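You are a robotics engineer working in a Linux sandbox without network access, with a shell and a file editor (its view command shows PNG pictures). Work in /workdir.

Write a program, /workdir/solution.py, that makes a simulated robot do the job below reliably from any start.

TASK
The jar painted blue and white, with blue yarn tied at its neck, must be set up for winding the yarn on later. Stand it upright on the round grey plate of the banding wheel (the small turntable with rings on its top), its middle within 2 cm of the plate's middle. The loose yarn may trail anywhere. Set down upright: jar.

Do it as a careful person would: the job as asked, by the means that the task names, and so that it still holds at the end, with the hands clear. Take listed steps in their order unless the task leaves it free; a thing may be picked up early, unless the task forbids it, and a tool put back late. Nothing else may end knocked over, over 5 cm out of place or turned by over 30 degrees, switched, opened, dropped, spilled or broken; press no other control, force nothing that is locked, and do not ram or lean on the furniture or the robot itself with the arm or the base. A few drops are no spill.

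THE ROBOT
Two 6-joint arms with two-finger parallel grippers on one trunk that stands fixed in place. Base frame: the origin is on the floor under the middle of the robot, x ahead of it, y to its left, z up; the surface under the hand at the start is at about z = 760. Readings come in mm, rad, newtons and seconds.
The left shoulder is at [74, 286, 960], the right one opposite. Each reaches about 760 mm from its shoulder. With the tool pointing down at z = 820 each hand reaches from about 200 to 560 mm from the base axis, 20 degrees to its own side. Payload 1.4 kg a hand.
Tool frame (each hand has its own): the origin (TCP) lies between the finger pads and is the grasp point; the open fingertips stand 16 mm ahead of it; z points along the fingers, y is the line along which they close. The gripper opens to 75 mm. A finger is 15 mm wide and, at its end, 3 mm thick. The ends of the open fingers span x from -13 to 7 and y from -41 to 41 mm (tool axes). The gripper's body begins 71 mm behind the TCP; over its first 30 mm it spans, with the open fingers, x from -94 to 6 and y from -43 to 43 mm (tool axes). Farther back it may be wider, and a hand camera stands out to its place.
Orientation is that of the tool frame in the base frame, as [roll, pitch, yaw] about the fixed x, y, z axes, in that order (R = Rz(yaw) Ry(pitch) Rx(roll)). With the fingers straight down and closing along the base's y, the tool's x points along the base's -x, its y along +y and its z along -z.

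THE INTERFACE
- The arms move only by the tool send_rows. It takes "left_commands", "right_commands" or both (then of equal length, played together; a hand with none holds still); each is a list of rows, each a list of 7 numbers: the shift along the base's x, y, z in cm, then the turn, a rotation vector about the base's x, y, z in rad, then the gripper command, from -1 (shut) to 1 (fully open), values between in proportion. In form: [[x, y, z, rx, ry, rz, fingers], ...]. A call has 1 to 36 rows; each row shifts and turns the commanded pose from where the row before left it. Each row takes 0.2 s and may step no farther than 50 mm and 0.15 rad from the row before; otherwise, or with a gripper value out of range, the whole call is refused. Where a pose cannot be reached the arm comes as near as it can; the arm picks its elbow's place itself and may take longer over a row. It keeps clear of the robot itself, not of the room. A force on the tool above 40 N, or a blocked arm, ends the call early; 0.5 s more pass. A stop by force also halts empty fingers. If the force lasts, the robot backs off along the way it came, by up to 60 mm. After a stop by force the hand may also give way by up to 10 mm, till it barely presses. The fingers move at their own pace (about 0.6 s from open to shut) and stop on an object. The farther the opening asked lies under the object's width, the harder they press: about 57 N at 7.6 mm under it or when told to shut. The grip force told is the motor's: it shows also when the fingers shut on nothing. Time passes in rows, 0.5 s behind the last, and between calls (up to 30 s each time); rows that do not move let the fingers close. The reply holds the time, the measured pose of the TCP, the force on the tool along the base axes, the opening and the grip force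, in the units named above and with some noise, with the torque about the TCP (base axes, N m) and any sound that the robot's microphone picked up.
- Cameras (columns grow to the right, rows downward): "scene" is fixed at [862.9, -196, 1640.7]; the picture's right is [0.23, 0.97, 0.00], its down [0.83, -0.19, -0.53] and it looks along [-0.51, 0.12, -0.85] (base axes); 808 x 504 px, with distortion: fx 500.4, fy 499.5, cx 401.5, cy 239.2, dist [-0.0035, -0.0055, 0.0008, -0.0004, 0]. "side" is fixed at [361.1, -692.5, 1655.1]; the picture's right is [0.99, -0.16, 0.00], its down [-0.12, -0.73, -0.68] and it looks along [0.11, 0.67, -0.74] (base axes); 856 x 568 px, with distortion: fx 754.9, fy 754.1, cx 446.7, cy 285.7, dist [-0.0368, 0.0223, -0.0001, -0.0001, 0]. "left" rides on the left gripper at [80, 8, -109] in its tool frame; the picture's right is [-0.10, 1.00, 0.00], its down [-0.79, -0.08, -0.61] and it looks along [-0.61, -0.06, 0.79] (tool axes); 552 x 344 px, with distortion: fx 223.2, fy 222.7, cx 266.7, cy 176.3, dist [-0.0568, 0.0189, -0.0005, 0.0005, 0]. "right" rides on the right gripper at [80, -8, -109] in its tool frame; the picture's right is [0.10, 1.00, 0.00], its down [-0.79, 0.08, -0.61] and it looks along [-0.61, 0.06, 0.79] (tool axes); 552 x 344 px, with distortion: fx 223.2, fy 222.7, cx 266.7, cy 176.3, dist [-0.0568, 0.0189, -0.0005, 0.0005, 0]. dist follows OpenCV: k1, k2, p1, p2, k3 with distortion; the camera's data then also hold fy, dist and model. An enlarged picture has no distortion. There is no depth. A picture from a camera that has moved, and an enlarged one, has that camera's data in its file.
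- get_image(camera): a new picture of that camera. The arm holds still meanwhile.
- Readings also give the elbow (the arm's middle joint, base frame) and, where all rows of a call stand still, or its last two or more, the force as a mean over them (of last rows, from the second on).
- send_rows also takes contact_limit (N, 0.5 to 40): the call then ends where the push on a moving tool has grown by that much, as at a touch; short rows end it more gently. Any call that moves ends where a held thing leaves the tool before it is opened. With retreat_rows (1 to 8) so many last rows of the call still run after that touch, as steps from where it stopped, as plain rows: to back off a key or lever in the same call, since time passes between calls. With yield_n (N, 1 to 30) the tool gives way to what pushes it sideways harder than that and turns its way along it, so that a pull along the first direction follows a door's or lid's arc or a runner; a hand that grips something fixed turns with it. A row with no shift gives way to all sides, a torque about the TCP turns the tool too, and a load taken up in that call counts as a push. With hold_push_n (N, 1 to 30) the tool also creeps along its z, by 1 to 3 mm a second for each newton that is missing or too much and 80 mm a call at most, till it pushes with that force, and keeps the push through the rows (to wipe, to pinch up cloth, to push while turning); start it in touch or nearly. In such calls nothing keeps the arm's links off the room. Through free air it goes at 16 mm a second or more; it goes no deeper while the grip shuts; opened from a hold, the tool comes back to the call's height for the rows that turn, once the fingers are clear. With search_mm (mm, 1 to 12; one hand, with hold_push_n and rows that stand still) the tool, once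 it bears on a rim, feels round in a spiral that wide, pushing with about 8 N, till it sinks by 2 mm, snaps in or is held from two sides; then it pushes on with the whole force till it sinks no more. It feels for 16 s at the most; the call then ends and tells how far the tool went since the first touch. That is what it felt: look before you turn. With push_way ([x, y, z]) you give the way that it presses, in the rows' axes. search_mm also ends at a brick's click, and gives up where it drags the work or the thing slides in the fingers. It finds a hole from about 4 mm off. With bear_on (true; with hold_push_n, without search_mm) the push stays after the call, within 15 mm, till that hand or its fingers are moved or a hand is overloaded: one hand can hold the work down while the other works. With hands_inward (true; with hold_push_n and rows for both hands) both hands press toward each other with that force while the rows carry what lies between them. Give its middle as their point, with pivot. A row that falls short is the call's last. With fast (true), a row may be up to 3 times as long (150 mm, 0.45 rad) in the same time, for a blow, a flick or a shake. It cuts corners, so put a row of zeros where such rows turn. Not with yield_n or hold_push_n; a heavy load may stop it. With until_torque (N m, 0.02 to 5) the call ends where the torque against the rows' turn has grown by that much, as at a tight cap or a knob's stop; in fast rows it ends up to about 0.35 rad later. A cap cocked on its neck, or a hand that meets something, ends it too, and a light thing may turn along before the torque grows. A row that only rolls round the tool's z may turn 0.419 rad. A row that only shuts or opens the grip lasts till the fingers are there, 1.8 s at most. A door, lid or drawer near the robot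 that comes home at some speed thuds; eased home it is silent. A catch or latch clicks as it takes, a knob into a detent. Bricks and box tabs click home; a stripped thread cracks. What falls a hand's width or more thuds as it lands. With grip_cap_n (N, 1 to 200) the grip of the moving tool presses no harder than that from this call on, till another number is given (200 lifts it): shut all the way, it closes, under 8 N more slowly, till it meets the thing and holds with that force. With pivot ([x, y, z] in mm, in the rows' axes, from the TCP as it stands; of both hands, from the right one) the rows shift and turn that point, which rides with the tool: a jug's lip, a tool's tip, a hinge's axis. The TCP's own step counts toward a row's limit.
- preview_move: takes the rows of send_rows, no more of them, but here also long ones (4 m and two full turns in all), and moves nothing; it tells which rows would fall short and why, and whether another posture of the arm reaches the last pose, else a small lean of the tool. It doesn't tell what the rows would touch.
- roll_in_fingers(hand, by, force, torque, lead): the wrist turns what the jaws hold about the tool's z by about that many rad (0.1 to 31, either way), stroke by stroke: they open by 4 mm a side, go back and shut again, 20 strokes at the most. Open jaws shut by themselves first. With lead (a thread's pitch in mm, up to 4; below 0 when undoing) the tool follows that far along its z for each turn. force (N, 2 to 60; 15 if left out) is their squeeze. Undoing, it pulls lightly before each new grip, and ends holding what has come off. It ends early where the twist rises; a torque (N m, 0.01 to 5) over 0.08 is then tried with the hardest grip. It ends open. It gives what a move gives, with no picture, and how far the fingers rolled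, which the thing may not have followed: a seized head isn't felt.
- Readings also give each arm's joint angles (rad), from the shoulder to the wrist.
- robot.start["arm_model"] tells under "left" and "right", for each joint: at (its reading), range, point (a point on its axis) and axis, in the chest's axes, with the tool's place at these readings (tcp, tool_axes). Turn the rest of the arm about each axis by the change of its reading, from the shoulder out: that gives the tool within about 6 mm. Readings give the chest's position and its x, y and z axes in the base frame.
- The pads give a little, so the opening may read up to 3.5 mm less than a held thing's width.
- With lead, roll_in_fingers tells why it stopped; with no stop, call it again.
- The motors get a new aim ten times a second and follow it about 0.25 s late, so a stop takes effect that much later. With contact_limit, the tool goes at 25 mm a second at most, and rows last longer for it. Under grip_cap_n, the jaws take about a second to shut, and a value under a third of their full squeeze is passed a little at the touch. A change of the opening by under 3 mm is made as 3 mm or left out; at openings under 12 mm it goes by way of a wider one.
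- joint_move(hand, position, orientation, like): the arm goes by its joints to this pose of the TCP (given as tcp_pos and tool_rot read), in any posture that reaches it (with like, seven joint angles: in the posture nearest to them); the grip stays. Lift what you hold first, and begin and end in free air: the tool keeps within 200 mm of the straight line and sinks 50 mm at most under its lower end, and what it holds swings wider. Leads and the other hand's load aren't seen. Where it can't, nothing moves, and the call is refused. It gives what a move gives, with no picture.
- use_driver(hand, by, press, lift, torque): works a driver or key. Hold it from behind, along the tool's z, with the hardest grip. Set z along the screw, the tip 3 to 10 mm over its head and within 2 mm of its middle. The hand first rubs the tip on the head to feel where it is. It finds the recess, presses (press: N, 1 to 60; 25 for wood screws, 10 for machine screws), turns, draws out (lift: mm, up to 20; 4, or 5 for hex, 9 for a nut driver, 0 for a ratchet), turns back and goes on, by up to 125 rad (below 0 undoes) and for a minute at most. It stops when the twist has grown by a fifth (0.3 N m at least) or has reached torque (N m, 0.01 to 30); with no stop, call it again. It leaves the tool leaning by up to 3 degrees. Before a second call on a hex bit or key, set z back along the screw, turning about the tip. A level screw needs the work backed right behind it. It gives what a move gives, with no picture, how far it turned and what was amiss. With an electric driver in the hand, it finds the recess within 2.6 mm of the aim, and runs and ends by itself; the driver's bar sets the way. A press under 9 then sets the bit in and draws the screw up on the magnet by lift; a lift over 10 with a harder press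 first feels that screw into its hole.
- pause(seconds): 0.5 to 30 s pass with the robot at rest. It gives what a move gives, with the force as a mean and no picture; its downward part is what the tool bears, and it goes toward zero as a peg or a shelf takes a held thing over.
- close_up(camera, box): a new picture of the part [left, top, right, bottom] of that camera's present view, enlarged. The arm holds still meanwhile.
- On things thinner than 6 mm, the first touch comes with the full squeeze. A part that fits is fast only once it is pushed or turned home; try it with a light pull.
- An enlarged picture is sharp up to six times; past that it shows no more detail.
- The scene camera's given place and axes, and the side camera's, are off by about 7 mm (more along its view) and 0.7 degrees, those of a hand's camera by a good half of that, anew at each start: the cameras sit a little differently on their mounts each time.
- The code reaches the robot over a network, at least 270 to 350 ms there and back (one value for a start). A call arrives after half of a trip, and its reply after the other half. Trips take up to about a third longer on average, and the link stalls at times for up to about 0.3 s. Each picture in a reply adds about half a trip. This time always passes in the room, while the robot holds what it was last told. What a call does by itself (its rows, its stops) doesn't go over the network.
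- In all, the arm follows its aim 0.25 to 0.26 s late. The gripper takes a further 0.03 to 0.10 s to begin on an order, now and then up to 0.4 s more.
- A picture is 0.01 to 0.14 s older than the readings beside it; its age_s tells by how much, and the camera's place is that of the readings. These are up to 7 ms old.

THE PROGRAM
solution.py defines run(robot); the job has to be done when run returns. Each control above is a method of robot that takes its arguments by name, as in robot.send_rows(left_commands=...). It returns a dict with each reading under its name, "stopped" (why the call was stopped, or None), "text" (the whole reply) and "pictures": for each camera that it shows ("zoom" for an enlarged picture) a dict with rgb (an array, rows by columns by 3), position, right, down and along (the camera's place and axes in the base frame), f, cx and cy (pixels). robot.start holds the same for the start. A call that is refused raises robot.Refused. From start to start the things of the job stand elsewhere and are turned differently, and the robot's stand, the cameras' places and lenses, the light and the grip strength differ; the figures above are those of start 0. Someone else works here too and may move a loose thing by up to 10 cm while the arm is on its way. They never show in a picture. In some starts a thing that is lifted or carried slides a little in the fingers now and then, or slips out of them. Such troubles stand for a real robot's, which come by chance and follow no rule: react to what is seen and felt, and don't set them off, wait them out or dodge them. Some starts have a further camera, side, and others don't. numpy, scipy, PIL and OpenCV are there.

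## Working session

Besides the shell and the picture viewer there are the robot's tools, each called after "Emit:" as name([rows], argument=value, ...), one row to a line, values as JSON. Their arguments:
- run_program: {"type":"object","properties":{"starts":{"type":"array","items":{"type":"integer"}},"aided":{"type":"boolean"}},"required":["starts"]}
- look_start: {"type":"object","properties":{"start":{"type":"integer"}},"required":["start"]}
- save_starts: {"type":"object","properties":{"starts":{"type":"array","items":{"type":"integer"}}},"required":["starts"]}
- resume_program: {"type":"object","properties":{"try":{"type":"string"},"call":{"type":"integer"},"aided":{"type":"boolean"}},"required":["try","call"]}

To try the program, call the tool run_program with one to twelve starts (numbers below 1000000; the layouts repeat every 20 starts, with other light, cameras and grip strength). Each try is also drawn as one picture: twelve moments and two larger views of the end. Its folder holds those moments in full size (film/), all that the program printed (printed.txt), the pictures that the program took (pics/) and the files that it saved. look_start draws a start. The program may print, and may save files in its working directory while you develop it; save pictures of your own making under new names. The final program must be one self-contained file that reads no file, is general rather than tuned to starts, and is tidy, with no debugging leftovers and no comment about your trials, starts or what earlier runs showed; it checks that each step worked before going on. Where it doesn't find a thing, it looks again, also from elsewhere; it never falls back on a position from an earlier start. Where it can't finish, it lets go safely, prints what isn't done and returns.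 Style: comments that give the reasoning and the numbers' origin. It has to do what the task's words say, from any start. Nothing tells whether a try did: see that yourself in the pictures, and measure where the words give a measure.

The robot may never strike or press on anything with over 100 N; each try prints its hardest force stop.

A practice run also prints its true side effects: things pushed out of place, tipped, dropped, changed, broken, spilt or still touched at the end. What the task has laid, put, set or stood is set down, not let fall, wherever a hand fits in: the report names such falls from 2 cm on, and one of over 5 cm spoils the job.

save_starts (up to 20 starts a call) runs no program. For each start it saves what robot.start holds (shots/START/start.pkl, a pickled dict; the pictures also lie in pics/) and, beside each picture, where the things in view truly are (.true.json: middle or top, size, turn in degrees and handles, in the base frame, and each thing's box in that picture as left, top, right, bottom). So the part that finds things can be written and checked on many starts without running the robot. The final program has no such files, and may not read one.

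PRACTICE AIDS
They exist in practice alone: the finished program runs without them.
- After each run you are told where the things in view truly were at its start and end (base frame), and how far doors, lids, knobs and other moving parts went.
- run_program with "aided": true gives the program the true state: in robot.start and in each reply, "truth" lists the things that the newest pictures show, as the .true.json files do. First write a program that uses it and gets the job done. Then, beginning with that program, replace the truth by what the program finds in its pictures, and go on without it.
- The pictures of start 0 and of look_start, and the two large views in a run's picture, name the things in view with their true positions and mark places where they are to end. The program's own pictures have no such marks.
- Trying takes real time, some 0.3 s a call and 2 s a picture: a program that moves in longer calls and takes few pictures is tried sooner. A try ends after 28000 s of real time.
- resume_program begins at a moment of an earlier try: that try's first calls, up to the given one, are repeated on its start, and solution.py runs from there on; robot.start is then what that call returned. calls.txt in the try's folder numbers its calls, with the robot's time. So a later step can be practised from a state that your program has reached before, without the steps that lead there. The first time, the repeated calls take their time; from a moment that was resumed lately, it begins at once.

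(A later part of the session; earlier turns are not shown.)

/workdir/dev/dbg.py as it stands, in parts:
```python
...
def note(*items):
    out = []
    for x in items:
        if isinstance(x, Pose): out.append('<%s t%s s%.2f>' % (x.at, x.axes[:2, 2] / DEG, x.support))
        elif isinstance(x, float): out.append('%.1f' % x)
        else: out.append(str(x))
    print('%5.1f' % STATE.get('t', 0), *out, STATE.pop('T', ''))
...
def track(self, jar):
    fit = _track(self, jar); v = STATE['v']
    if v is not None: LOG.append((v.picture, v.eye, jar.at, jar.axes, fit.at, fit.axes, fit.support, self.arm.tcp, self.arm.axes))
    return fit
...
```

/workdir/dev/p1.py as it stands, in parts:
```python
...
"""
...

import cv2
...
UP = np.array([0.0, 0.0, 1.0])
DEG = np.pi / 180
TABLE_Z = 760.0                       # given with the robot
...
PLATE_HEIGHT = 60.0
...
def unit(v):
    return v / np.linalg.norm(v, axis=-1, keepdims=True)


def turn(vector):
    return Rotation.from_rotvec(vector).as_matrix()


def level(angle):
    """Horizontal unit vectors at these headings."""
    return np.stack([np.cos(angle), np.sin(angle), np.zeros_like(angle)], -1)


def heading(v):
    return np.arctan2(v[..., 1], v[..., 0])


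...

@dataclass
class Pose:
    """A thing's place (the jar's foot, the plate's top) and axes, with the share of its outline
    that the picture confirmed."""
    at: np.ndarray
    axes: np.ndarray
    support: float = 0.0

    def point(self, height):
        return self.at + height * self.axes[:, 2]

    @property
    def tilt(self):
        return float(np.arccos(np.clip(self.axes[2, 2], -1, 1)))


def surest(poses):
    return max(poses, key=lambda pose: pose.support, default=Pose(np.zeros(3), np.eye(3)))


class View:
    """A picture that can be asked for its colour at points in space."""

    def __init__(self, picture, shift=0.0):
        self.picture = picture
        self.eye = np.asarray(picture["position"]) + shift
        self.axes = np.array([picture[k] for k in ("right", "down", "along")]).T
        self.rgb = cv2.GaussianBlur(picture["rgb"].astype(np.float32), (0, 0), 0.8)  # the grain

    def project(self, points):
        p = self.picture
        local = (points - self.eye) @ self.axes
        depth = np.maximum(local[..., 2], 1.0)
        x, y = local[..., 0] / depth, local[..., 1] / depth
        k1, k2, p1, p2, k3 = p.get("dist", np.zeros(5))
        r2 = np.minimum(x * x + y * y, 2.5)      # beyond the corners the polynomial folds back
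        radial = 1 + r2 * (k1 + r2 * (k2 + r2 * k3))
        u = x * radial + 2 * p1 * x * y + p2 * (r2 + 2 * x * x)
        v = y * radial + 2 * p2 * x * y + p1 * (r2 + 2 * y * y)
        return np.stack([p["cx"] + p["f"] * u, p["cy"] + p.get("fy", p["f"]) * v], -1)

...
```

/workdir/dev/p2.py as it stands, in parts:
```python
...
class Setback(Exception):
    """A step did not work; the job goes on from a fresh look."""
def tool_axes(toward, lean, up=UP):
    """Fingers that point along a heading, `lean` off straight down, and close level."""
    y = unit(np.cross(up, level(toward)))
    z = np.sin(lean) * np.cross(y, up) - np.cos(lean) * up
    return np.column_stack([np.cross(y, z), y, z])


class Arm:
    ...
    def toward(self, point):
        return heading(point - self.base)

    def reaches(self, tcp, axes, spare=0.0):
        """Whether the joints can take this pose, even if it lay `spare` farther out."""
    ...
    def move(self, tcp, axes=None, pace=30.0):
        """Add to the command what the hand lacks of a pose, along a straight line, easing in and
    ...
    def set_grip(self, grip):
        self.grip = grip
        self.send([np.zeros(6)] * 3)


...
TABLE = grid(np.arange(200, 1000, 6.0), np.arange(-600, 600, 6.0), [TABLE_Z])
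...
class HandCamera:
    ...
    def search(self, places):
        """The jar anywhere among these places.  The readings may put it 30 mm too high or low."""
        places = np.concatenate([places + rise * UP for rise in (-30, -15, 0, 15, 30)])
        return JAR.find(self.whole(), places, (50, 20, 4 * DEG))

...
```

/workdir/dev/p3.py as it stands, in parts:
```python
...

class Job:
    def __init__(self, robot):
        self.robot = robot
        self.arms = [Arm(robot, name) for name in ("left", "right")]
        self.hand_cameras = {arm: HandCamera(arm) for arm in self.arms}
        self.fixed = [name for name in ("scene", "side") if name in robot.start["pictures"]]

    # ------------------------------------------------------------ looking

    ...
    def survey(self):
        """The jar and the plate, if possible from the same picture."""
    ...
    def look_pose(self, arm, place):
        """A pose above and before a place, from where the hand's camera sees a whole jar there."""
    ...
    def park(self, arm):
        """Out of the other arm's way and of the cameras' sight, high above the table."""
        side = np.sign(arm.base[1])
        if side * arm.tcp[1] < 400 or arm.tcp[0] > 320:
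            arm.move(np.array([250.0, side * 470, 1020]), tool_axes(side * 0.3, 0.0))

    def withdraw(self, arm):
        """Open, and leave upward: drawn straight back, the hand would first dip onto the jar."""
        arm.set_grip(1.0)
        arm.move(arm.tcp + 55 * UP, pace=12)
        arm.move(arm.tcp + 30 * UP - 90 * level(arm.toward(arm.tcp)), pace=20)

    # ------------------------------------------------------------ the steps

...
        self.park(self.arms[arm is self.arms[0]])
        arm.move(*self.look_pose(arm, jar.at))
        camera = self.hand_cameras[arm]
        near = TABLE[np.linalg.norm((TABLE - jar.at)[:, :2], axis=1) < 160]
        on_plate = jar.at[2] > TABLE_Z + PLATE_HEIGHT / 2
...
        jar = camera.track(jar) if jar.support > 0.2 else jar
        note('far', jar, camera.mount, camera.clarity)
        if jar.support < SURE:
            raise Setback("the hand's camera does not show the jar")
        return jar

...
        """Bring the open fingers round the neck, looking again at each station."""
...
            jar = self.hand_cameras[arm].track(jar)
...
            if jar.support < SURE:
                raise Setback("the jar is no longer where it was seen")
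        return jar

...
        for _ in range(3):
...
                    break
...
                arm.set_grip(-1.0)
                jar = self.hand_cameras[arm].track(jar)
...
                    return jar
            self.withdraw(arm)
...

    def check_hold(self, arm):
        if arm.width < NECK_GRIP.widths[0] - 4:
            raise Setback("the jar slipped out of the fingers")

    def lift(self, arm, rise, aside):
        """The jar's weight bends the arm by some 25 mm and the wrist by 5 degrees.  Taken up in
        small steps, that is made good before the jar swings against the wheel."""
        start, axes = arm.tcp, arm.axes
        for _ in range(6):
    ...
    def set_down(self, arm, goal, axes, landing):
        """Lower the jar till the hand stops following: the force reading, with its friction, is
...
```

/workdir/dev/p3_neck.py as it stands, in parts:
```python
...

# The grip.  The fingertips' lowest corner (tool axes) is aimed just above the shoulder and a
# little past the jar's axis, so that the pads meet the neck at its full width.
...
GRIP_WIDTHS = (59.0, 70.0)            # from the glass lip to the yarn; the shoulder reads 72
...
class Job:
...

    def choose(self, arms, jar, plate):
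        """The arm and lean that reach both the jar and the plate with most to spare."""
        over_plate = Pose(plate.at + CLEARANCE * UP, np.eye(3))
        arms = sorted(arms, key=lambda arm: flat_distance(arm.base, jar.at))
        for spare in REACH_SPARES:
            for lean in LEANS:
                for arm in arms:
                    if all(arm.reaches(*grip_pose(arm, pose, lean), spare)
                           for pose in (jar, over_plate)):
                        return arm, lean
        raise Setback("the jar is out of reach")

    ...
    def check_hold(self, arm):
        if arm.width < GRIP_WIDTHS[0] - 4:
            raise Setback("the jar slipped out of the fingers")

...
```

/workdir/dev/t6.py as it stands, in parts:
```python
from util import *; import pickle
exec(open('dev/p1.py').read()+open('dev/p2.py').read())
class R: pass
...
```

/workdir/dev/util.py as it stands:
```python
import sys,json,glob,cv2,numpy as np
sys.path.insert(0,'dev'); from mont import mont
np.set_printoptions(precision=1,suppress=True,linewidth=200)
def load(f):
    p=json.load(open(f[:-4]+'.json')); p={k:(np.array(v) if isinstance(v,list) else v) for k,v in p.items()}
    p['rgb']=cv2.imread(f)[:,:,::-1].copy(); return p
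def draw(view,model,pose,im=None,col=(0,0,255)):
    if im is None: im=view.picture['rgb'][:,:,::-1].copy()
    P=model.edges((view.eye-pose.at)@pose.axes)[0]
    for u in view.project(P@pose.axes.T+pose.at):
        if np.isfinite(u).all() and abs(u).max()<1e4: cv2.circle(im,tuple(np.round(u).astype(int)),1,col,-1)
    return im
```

```bash
cd /workdir; cp dev/p3.py dev/p3_neck.py; python - <<'E'
s=open('dev/p3.py').read()
a=s.index("# The grip.  The fingertips"); b=s.index("class Job:")
s=s[:a]+'''@dataclass
class Grip:
    pad: tuple                        # the point between the pads (tool axes) that goes ...
    height: float                     # ... on the jar's axis at this height
    sink: float                       # the last part of the way, which is straight down
    widths: tuple                     # what the shut fingers should read


# The shoulder's upright sides are the only sure hold: the pads reach 15 mm down past its corner.
# It is 72 to 73 mm wide across the flats and too wide across the corners.
SHOULDER_GRIP = Grip((-5, 0, -5), 116.0, 28.0, (70.0, 74.7))
# The neck can be taken from any side, but is short and tapers, so the jar creeps out of the
# fingers.  It serves only to turn the jar, just clear of the table.
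NECK_GRIP = Grip((6, 0, 7), 130.0, 0.0, (59.0, 70.0))

# A flatter hand reaches farther, but brings its camera, which hangs under it, nearer the table.
LEANS = np.arange(55, 86, 2.5) * DEG
REACH_SPARE = 25.0                    # under 15 mm from full stretch the arm sways

# Stations of the approach, as (short of the jar, above its neck).  Each joint trails its command
# by up to 10 mm's worth in the way it last went, so every step advances: no joint turns back,
# and small corrections are then followed exactly.
APPROACH = ((90, 25), (45, 16), (18, 7), (3, 2))

CLEARANCE = 28.0                      # of the carried jar over the plate, for the readings' errors
CENTRED = 13.0                        # the task's 20 mm, less what a picture may be off
SURE = 0.4                            # true fits have a support over 0.5, false ones under 0.35


@dataclass
class Plan:
    arm: Arm
    grip: Grip
    toward: float
    lean: float

    def pose(self, jar, short=0.0, above=0.0):
        up = jar.axes[:, 2]
        axes = tool_axes(self.toward, self.lean, up)
        aim = jar.point(self.grip.height + above) - short * np.cross(axes[:, 1], up)
        return aim - axes @ self.grip.pad, axes

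    def error(self, jar):
        """How far the fingers are beyond, beside and above their place on the jar."""
        arm, up = self.arm, jar.axes[:, 2]
        ahead = unit(np.cross(arm.axes[:, 1], up))
        off = arm.tcp + arm.axes @ self.grip.pad - jar.point(self.grip.height)
        return off @ np.column_stack([ahead, np.cross(up, ahead), up])


def off_flats(jar, toward):
    """The turn from a heading to the nearest one that runs along two flats of the jar."""
    return (heading(jar.axes[:, 0]) - toward + np.pi / 4) % (np.pi / 2) - np.pi / 4


def plan_lift(arms, jar, plate):
    """The easiest shoulder grip that reaches both jar and plate, if there is any."""
    over_plate = Pose(plate.at + CLEARANCE * UP, np.eye(3))
    options = []
    for arm, slant, lean in product(arms, np.array([0, 6, 12]) * DEG, LEANS):
        off = off_flats(jar, arm.toward(jar.at))
        swing = off - np.clip(off, -slant, slant)
        options.append((slant + lean / 2 + abs(swing) / 4,
                        Plan(arm, SHOULDER_GRIP, arm.toward(jar.at) + swing, lean)))
    for _, plan in sorted(options, key=lambda option: option[0]):
        there = replace(plan, toward=plan.arm.toward(plate.at))
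        if (plan.arm.reaches(*plan.pose(jar), REACH_SPARE)
                and plan.arm.reaches(*there.pose(over_plate), REACH_SPARE)):
            return plan
    return None


'''+s[b:]
a=s.index("    def choose(self"); b=s.index("    def check_hold")
s=s[:a]+'''    # ------------------------------------------------------------ the steps

    def sight(self, arm, jar):
        """Go and see the jar with the hand's own camera."""
        self.park(self.arms[arm is self.arms[0]])
        arm.move(*self.look_pose(arm, jar.at))
        camera = self.hand_cameras[arm]
        near = TABLE[np.linalg.norm((TABLE - jar.at)[:, :2], axis=1) < 160]
        on_plate = jar.at[2] > TABLE_Z + PLATE_HEIGHT / 2
        jar = camera.search(near + on_plate * PLATE_HEIGHT * UP)
        jar = camera.track(jar) if jar.support > 0.2 else jar
        note('far', jar, camera.mount, camera.clarity)
        if jar.support < SURE:
            raise Setback("the hand's camera does not show the jar")
        return jar

    def approach(self, plan, jar):
        """Bring the open fingers round the neck, looking again at each station."""
        arm = plan.arm
        for short, above in APPROACH:
            arm.move(*plan.pose(jar, short, plan.grip.sink + above), pace=30 if short > 50 else 8)
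            jar = self.hand_cameras[arm].track(jar)
            note('approach', short, jar, plan.error(jar), 'yaw %.0f' % (off_flats(jar, plan.toward) / DEG))
            if jar.support < SURE:
                raise Setback("the jar is no longer where it was seen")
        return jar

    def grasp(self, plan, jar):
        arm = plan.arm
        for _ in range(3):
            jar = self.approach(plan, jar)
            for _ in range(8):
                above = plan.error(jar)[2]
                if above < 2.5:
                    break
                arm.move(*plan.pose(jar, above=max(above - 9, 0)), pace=5)
                note('sink', plan.error(jar))
            if all(abs(plan.error(jar)) < (8, 4, 4)):
                arm.set_grip(-1.0)
                jar = self.hand_cameras[arm].track(jar)
                note('closed', arm.width, jar, plan.error(jar))
                if plan.grip.widths[0] < arm.width < plan.grip.widths[1]:
                    return jar
            self.withdraw(arm)
        raise Setback("the fingers did not get a good grip on the jar")

'''+s[b:]
s=s.replace("arm.width < GRIP_WIDTHS[0] - 4","arm.width < NECK_GRIP.widths[0] - 4")
open('dev/p3.py','w').write(s)
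s=open('dev/p1.py').read()
s=s.replace("from dataclasses import dataclass\n","from dataclasses import dataclass, replace\nfrom itertools import product\n")
open('dev/p1.py','w').write(s)
E
cat > dev/t10.py <<'E'
from util import *; import pickle,time
exec(open('dev/p1.py').read()+open('dev/p2.py').read()+open('dev/p3.py').read())
class R: pass
for s in range(20):
    r=R(); r.start=pickle.load(open(f'shots/{s}/start.pkl','rb'))
    T={}
    for f in glob.glob(f'shots/{s}/pics/*.true.json'):
        for x in json.load(open(f))['things']: T[x['name']+('T' if 'top' in x else '')]=x
    J=T['leaf-patterned jar']; jar=Pose(np.r_[J['centre'][:2],760.],turn(J['yaw']*DEG*UP)); pl=Pose(np.array(T['banding wheelT']['top']),np.eye(3))
    t=time.time(); p=plan_lift([Arm(r,n) for n in ('left','right')],jar,pl)
    print(s,jar.at[:2],J['yaw'],p and (p.arm.name,'swing %.0f slant %.0f lean %.1f'%((p.toward-p.arm.toward(jar.at))/DEG,off_flats(jar,p.toward)/DEG,p.lean/DEG)),'%.1fs'%(time.time()-t))
E
python dev/t10.py
cat > dev/x1.py <<'E'

def run(robot):
    job = Job(robot)
    jar, plate = job.survey()
    arm = plan_lift(job.arms, jar, plate).arm
    cam = job.hand_cameras[arm]
    for rep in range(4):
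        ws = []; es = []
        try:
            jar = job.sight(arm, jar)
            plan = plan_lift([arm], jar, plate)
            jar = job.grasp(plan, jar); e = plan.error(jar)
            ws.append(arm.width)
            p0, A = arm.tcp, arm.axes
            held = Pose((jar.at - p0) @ A, A.T @ jar.axes)
            away = level(heading(jar.at - plate.at))
            job.lift(arm, 30, 0 * away)
            ws.append(arm.width)
            side = np.cross(UP, away); side = side if side @ level(arm.toward(jar.at)) < 0 else -side
            for k in range(12):
                arm.move(p0 + 30 * UP + 70 * side * (k % 2 == 0), A, 20); ws.append(arm.width); job.check_hold(arm)
                if k % 2:
                    now = cam.track(Pose(arm.tcp + arm.axes @ held.at, arm.axes @ held.axes)); es.append(round(float(plan.error(now)[2]), 1))
                    held = Pose((now.at - arm.tcp) @ arm.axes, arm.axes.T @ now.axes)
            job.set_down(arm, p0, A, p0[2])
        except Setback as s:
            ws.append(str(s)[-90:-40])
        print('yaw %.0f' % (off_flats(jar, plan.toward) / DEG), 'got', e, ws[:2], ws[2::3], ws[-1], es)
        job.withdraw(arm)
E
cat dev/p1.py dev/p2.py dev/p3.py dev/x1.py dev/dbg.py > solution.py; python -c "import solution"
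```

```text
0 [ 714. -220.] -69.0 ('right', 'swing 14 slant 0 lean 55.0') 0.0s
1 [763. -89.] 55.0 None 0.9s
2 [764. 189.] 7.0 ('left', 'swing 16 slant 0 lean 72.5') 0.3s
3 [692. 161.] -78.0 ('left', 'swing 24 slant 0 lean 55.0') 0.0s
4 [709. -54.] -89.0 ('right', 'swing -20 slant 0 lean 65.0') 0.1s
5 [539. -59.] 77.0 ('left', 'swing 24 slant 0 lean 55.0') 0.0s
6 [672.  13.] 16.0 ('right', 'swing -11 slant 0 lean 60.0') 0.0s
7 [ 753. -118.] 62.0 None 0.9s
8 [ 599. -159.] -170.0 ('right', 'swing -5 slant 0 lean 55.0') 0.0s
9 [622. -56.] -149.0 ('right', 'swing 8 slant 0 lean 55.0') 0.0s
10 [ 714. -106.] -88.0 ('right', 'swing -15 slant 0 lean 60.0') 0.0s
11 [656. -58.] 42.0 ('right', 'swing 20 slant -0 lean 55.0') 0.0s
12 [541. -49.] -146.0 ('right', 'swing 6 slant 0 lean 55.0') 0.0s
13 [537. -55.] 58.0 ('left', 'swing 5 slant 0 lean 55.0') 0.0s
14 [552. -58.] 162.0 ('left', 'swing 18 slant 0 lean 55.0') 0.0s
15 [544. -34.] 152.0 ('left', 'swing 7 slant 0 lean 55.0') 0.0s
16 [583. -38.] -84.0 ('right', 'swing -21 slant 0 lean 55.0') 0.0s
17 [ 622. -119.] 149.0 ('left', 'swing 6 slant 0 lean 65.0') 0.1s
18 [672. -75.] 179.0 ('right', 'swing -21 slant 0 lean 55.0') 0.0s
19 [649. -35.] 178.0 ('right', 'swing -26 slant 0 lean 55.0') 0.0s
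```

Emit:
run_program(starts=[9,18,6], aided=true)

```text
start 9: the program ran to its end; ended at 380 s after 239 calls; force stops 0; side effects: none; picture: runs/016_start9/film.png
truly, at the start (base frame, mm): leaf-patterned jar middle [622.0, -56.0, 827.0], turned -149.0 degrees; banding wheel top [445.0, 49.0, 820.0], turned -135.0 degrees; glue gun switch middle [255.0, -650.0, 854.0], slid to 0.0 (shut 0.0, open 13.0); pearl flower middle [252.0, -462.0, 762.0], turned -84.0 degrees; pearl flower middle [267.0, -476.0, 762.0], turned 1.0 degrees; pearl flower middle [265.0, -449.0, 762.0], turned -101.0 degrees; pearl flower middle [279.0, -463.0, 762.0], turned -16.0 degrees; pearl flower middle [240.0, -474.0, 762.0], turned -67.0 degrees; pearl flower middle [254.0, -489.0, 762.0], turned 18.0 degrees; pearl flower middle [278.0, -436.0, 762.0], turned -118.0 degrees; pearl flower middle [281.0, -490.0, 762.0], turned 86.0 degrees; pearl flower middle [292.0, -450.0, 762.0], turned -33.0 degrees; pearl flower middle [293.0, -477.0, 762.0], turned 69.0 degrees; backing card middle [279.0, -463.0, 760.0], turned -135.0 degrees; pearl flower middle [268.0, -503.0, 762.0], turned 103.0 degrees; pearl flower middle [306.0, -465.0, 762.0], turned 52.0 degrees
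truly, at the end (base frame, mm): leaf-patterned jar middle [623.0, -71.0, 827.0], turned -159.0 degrees; banding wheel top [445.0, 49.0, 820.0], turned -135.0 degrees; banding wheel head middle [445.0, 49.0, 814.0], turned to -0.0 degrees (shut 0.0, open 360.0); banding wheel middle [445.0, 49.0, 781.0], turned -135.0 degrees; length of yarn middle [665.0, 92.0, 765.0]
truly, parts that move: glue gun switch slides from 0 (shut) to 13 (open) mm: 0 at the start, 0 to 0 on the way, 0 at the end; banding wheel head turns from 0 (shut) to 360 (open) degrees: -0 at the start, -0 to -0 on the way, -0 at the end; white tea light button slides from 0 (shut) to 2 (open) mm: -0 at the start, -0 to -0 on the way, -0 at the end; pink tea light button slides from 0 (shut) to 2 (open) mm: -0 at the start, -0 to -0 on the way, -0 at the end
yaw 1 got [-0.7  0.5  0.6] [72.3, 72.3] [72.3, 72.3, 71.6, 71.6] 71.6 [0.9, 0.9, 2.0, 2.7, 2.9, 2.9]
yaw 0 got [-0.4  0.7 -3.3] [72.0, 72.0] [72.0, 72.0, 72.0, 71.1] 71.1 [-3.4, -3.2, -3.6, -3.6, -4.0, -4.0]
yaw -4 got [ 0.9  1.1 -1.2] [72.2, 71.8] [71.8, 70.5, 70.5, 69.2] 69.2 [16.2, 18.8, 18.5, 20.8, 20.2, 20.1]
yaw -2 got [-1.   1.  -1.3] [72.2, 72.3] [72.3, 72.3, 72.3, 72.3] 72.3 [8.4, 8.1, 8.3, 7.9, 8.2, 7.5]

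start 18: the program ran to its end; ended at 297 s after 171 calls; force stops 0; side effects: none; picture: runs/016_start18/film.png
truly, at the start (base frame, mm): leaf-patterned jar middle [672.0, -75.0, 827.0], turned 179.0 degrees; banding wheel top [445.0, 49.0, 820.0], turned -135.0 degrees; glue gun switch middle [255.0, -650.0, 854.0], slid to 0.0 (shut 0.0, open 13.0); pearl flower middle [252.0, -462.0, 762.0], turned -84.0 degrees; pearl flower middle [265.0, -449.0, 762.0], turned -101.0 degrees; pearl flower middle [267.0, -476.0, 762.0], turned 1.0 degrees; pearl flower middle [279.0, -463.0, 762.0], turned -16.0 degrees; pearl flower middle [240.0, -474.0, 762.0], turned -67.0 degrees; pearl flower middle [254.0, -489.0, 762.0], turned 18.0 degrees; pearl flower middle [278.0, -436.0, 762.0], turned -118.0 degrees; pearl flower middle [292.0, -450.0, 762.0], turned -33.0 degrees; pearl flower middle [281.0, -490.0, 762.0], turned 86.0 degrees; backing card middle [279.0, -463.0, 760.0], turned -135.0 degrees; pearl flower middle [293.0, -477.0, 762.0], turned 69.0 degrees; pearl flower middle [268.0, -503.0, 762.0], turned 103.0 degrees; pearl flower middle [306.0, -465.0, 762.0], turned 52.0 degrees
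truly, at the end (base frame, mm): leaf-patterned jar middle [646.0, -162.0, 827.0], turned 173.0 degrees; banding wheel top [445.0, 49.0, 820.0], turned -135.0 degrees; banding wheel head middle [445.0, 49.0, 814.0], turned to -0.0 degrees (shut 0.0, open 360.0); banding wheel middle [445.0, 49.0, 781.0], turned -135.0 degrees; length of yarn middle [775.0, -6.0, 767.0]; spare foam leaf middle [387.0, -484.0, 761.0], turned 15.0 degrees; spare foam leaf middle [412.0, -504.0, 761.0], turned -40.0 degrees; white tea light button middle [859.0, -412.0, 779.0], slid to -0.0 (shut 0.0, open 2.0); pearl flower middle [305.0, -438.0, 762.0], turned -50.0 degrees; pearl flower middle [319.0, -452.0, 762.0], turned 35.0 degrees; pearl flower middle [291.0, -424.0, 762.0], turned -135.0 degrees; spare foam leaf middle [437.0, -525.0, 761.0], turned -95.0 degrees; electric tea light middle [866.0, -421.0, 778.0], turned -143.0 degrees; electric tea light middle [800.0, -487.0, 778.0], turned -119.0 degrees; pearl flower middle [292.0, -450.0, 762.0], turned -33.0 degrees; pearl flower middle [306.0, -465.0, 762.0], turned 52.0 degrees
truly, parts that move: glue gun switch slides from 0 (shut) to 13 (open) mm: 0 at the start, 0 to 0 on the way, 0 at the end; banding wheel head turns from 0 (shut) to 360 (open) degrees: -0 at the start, -0 to -0 on the way, -0 at the end; yellow tea light button slides from 0 (shut) to 2 (open) mm: -0 at the start, -0 to -0 on the way, -0 at the end; pink tea light button slides from 0 (shut) to 2 (open) mm: -0 at the start, -0 to -0 on the way, -0 at the end; white tea light button slides from 0 (shut) to 2 (open) mm: -0 at the start, -0 to -0 on the way, -0 at the end
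yaw -3 got [ 0.2  0.5 -1.7] [71.8, 'w 4 (right hand): the held thing left the tool; th'] [] w 4 (right hand): the held thing left the tool; th []
yaw -2 got [0.8 0.5 2.5] [72.0, 72.0] ['w 7 (right hand): the held thing left the tool; th'] w 7 (right hand): the held thing left the tool; th []
yaw -2 got [0.9 0.5 0.9] [72.0, 71.6] [71.6, 71.6, 71.6, 71.6] 71.6 [2.3, 1.9, 2.0, 1.9, 1.9, 1.9]
yaw -3 got [ 1.9  0.1 -0.9] [72.0, 72.0] [72.0, 72.0, 72.0, 72.0] 72.0 [-1.0, -1.2, -1.0, -1.0, -0.9, -1.2]

start 6: the program ran to its end; ended at 331 s after 200 calls; force stops 0; side effects: none; picture: runs/016_start6/film.png
truly, at the start (base frame, mm): leaf-patterned jar middle [672.0, 13.0, 827.0], turned 16.0 degrees; banding wheel top [481.0, 85.0, 820.0], turned -135.0 degrees; banding wheel head middle [481.0, 85.0, 814.0], turned to -0.0 degrees (shut 0.0, open 360.0); banding wheel middle [481.0, 85.0, 781.0], turned -135.0 degrees; pearl flower middle [326.0, -388.0, 762.0], turned -135.0 degrees; pearl flower middle [313.0, -401.0, 762.0], turned -118.0 degrees; length of yarn middle [572.0, -56.0, 768.0]; pearl flower middle [340.0, -402.0, 762.0], turned -50.0 degrees; pearl flower middle [301.0, -414.0, 762.0], turned -101.0 degrees; pearl flower middle [327.0, -415.0, 762.0], turned -33.0 degrees; pearl flower middle [288.0, -426.0, 762.0], turned -84.0 degrees; pearl flower middle [354.0, -416.0, 762.0], turned 35.0 degrees; pearl flower middle [315.0, -428.0, 762.0], turned -16.0 degrees; backing card middle [315.0, -428.0, 760.0], turned -135.0 degrees; pearl flower middle [275.0, -439.0, 762.0], turned -67.0 degrees; pearl flower middle [342.0, -429.0, 762.0], turned 52.0 degrees
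truly, at the end (base frame, mm): leaf-patterned jar middle [650.0, -2.0, 829.0], turned -3.0 degrees; banding wheel top [481.0, 85.0, 820.0], turned -135.0 degrees; length of yarn middle [565.0, -57.0, 768.0]; banding wheel head middle [481.0, 85.0, 814.0], turned to -0.0 degrees (shut 0.0, open 360.0); banding wheel middle [481.0, 85.0, 781.0], turned -135.0 degrees
truly, parts that move: banding wheel head turns from 0 (shut) to 360 (open) degrees: -0 at the start, -0 to -0 on the way, -0 at the end; white tea light button slides from 0 (shut) to 2 (open) mm: -0 at the start, -0 to -0 on the way, -0 at the end
yaw 3 got [-1.9 -1.4 -2.5] [72.1, 72.1] [72.1, 71.8, 71.0, 71.0] 71.0 [0.2, 0.1, 5.2, 4.8, 5.0, 5.4]
yaw 2 got [-2.9 -1.   0.3] [72.1, 72.1] ['w 7 (right hand): the held thing left the tool; th'] w 7 (right hand): the held thing left the tool; th []
yaw 4 got [ 0.  -0.8 -2.1] [71.8, 71.8] [71.8, 71.8, 71.0, 71.0] 71.0 [-1.8, -1.8, 3.9, 4.0, 3.7, 3.4]
yaw 3 got [ 0.1 -0.8 -1.4] [71.8, 71.8] [71.8, 71.8, 71.8, 71.8] 71.8 [-1.2, -1.3, -0.9, -1.0, -0.9, -0.9]
```

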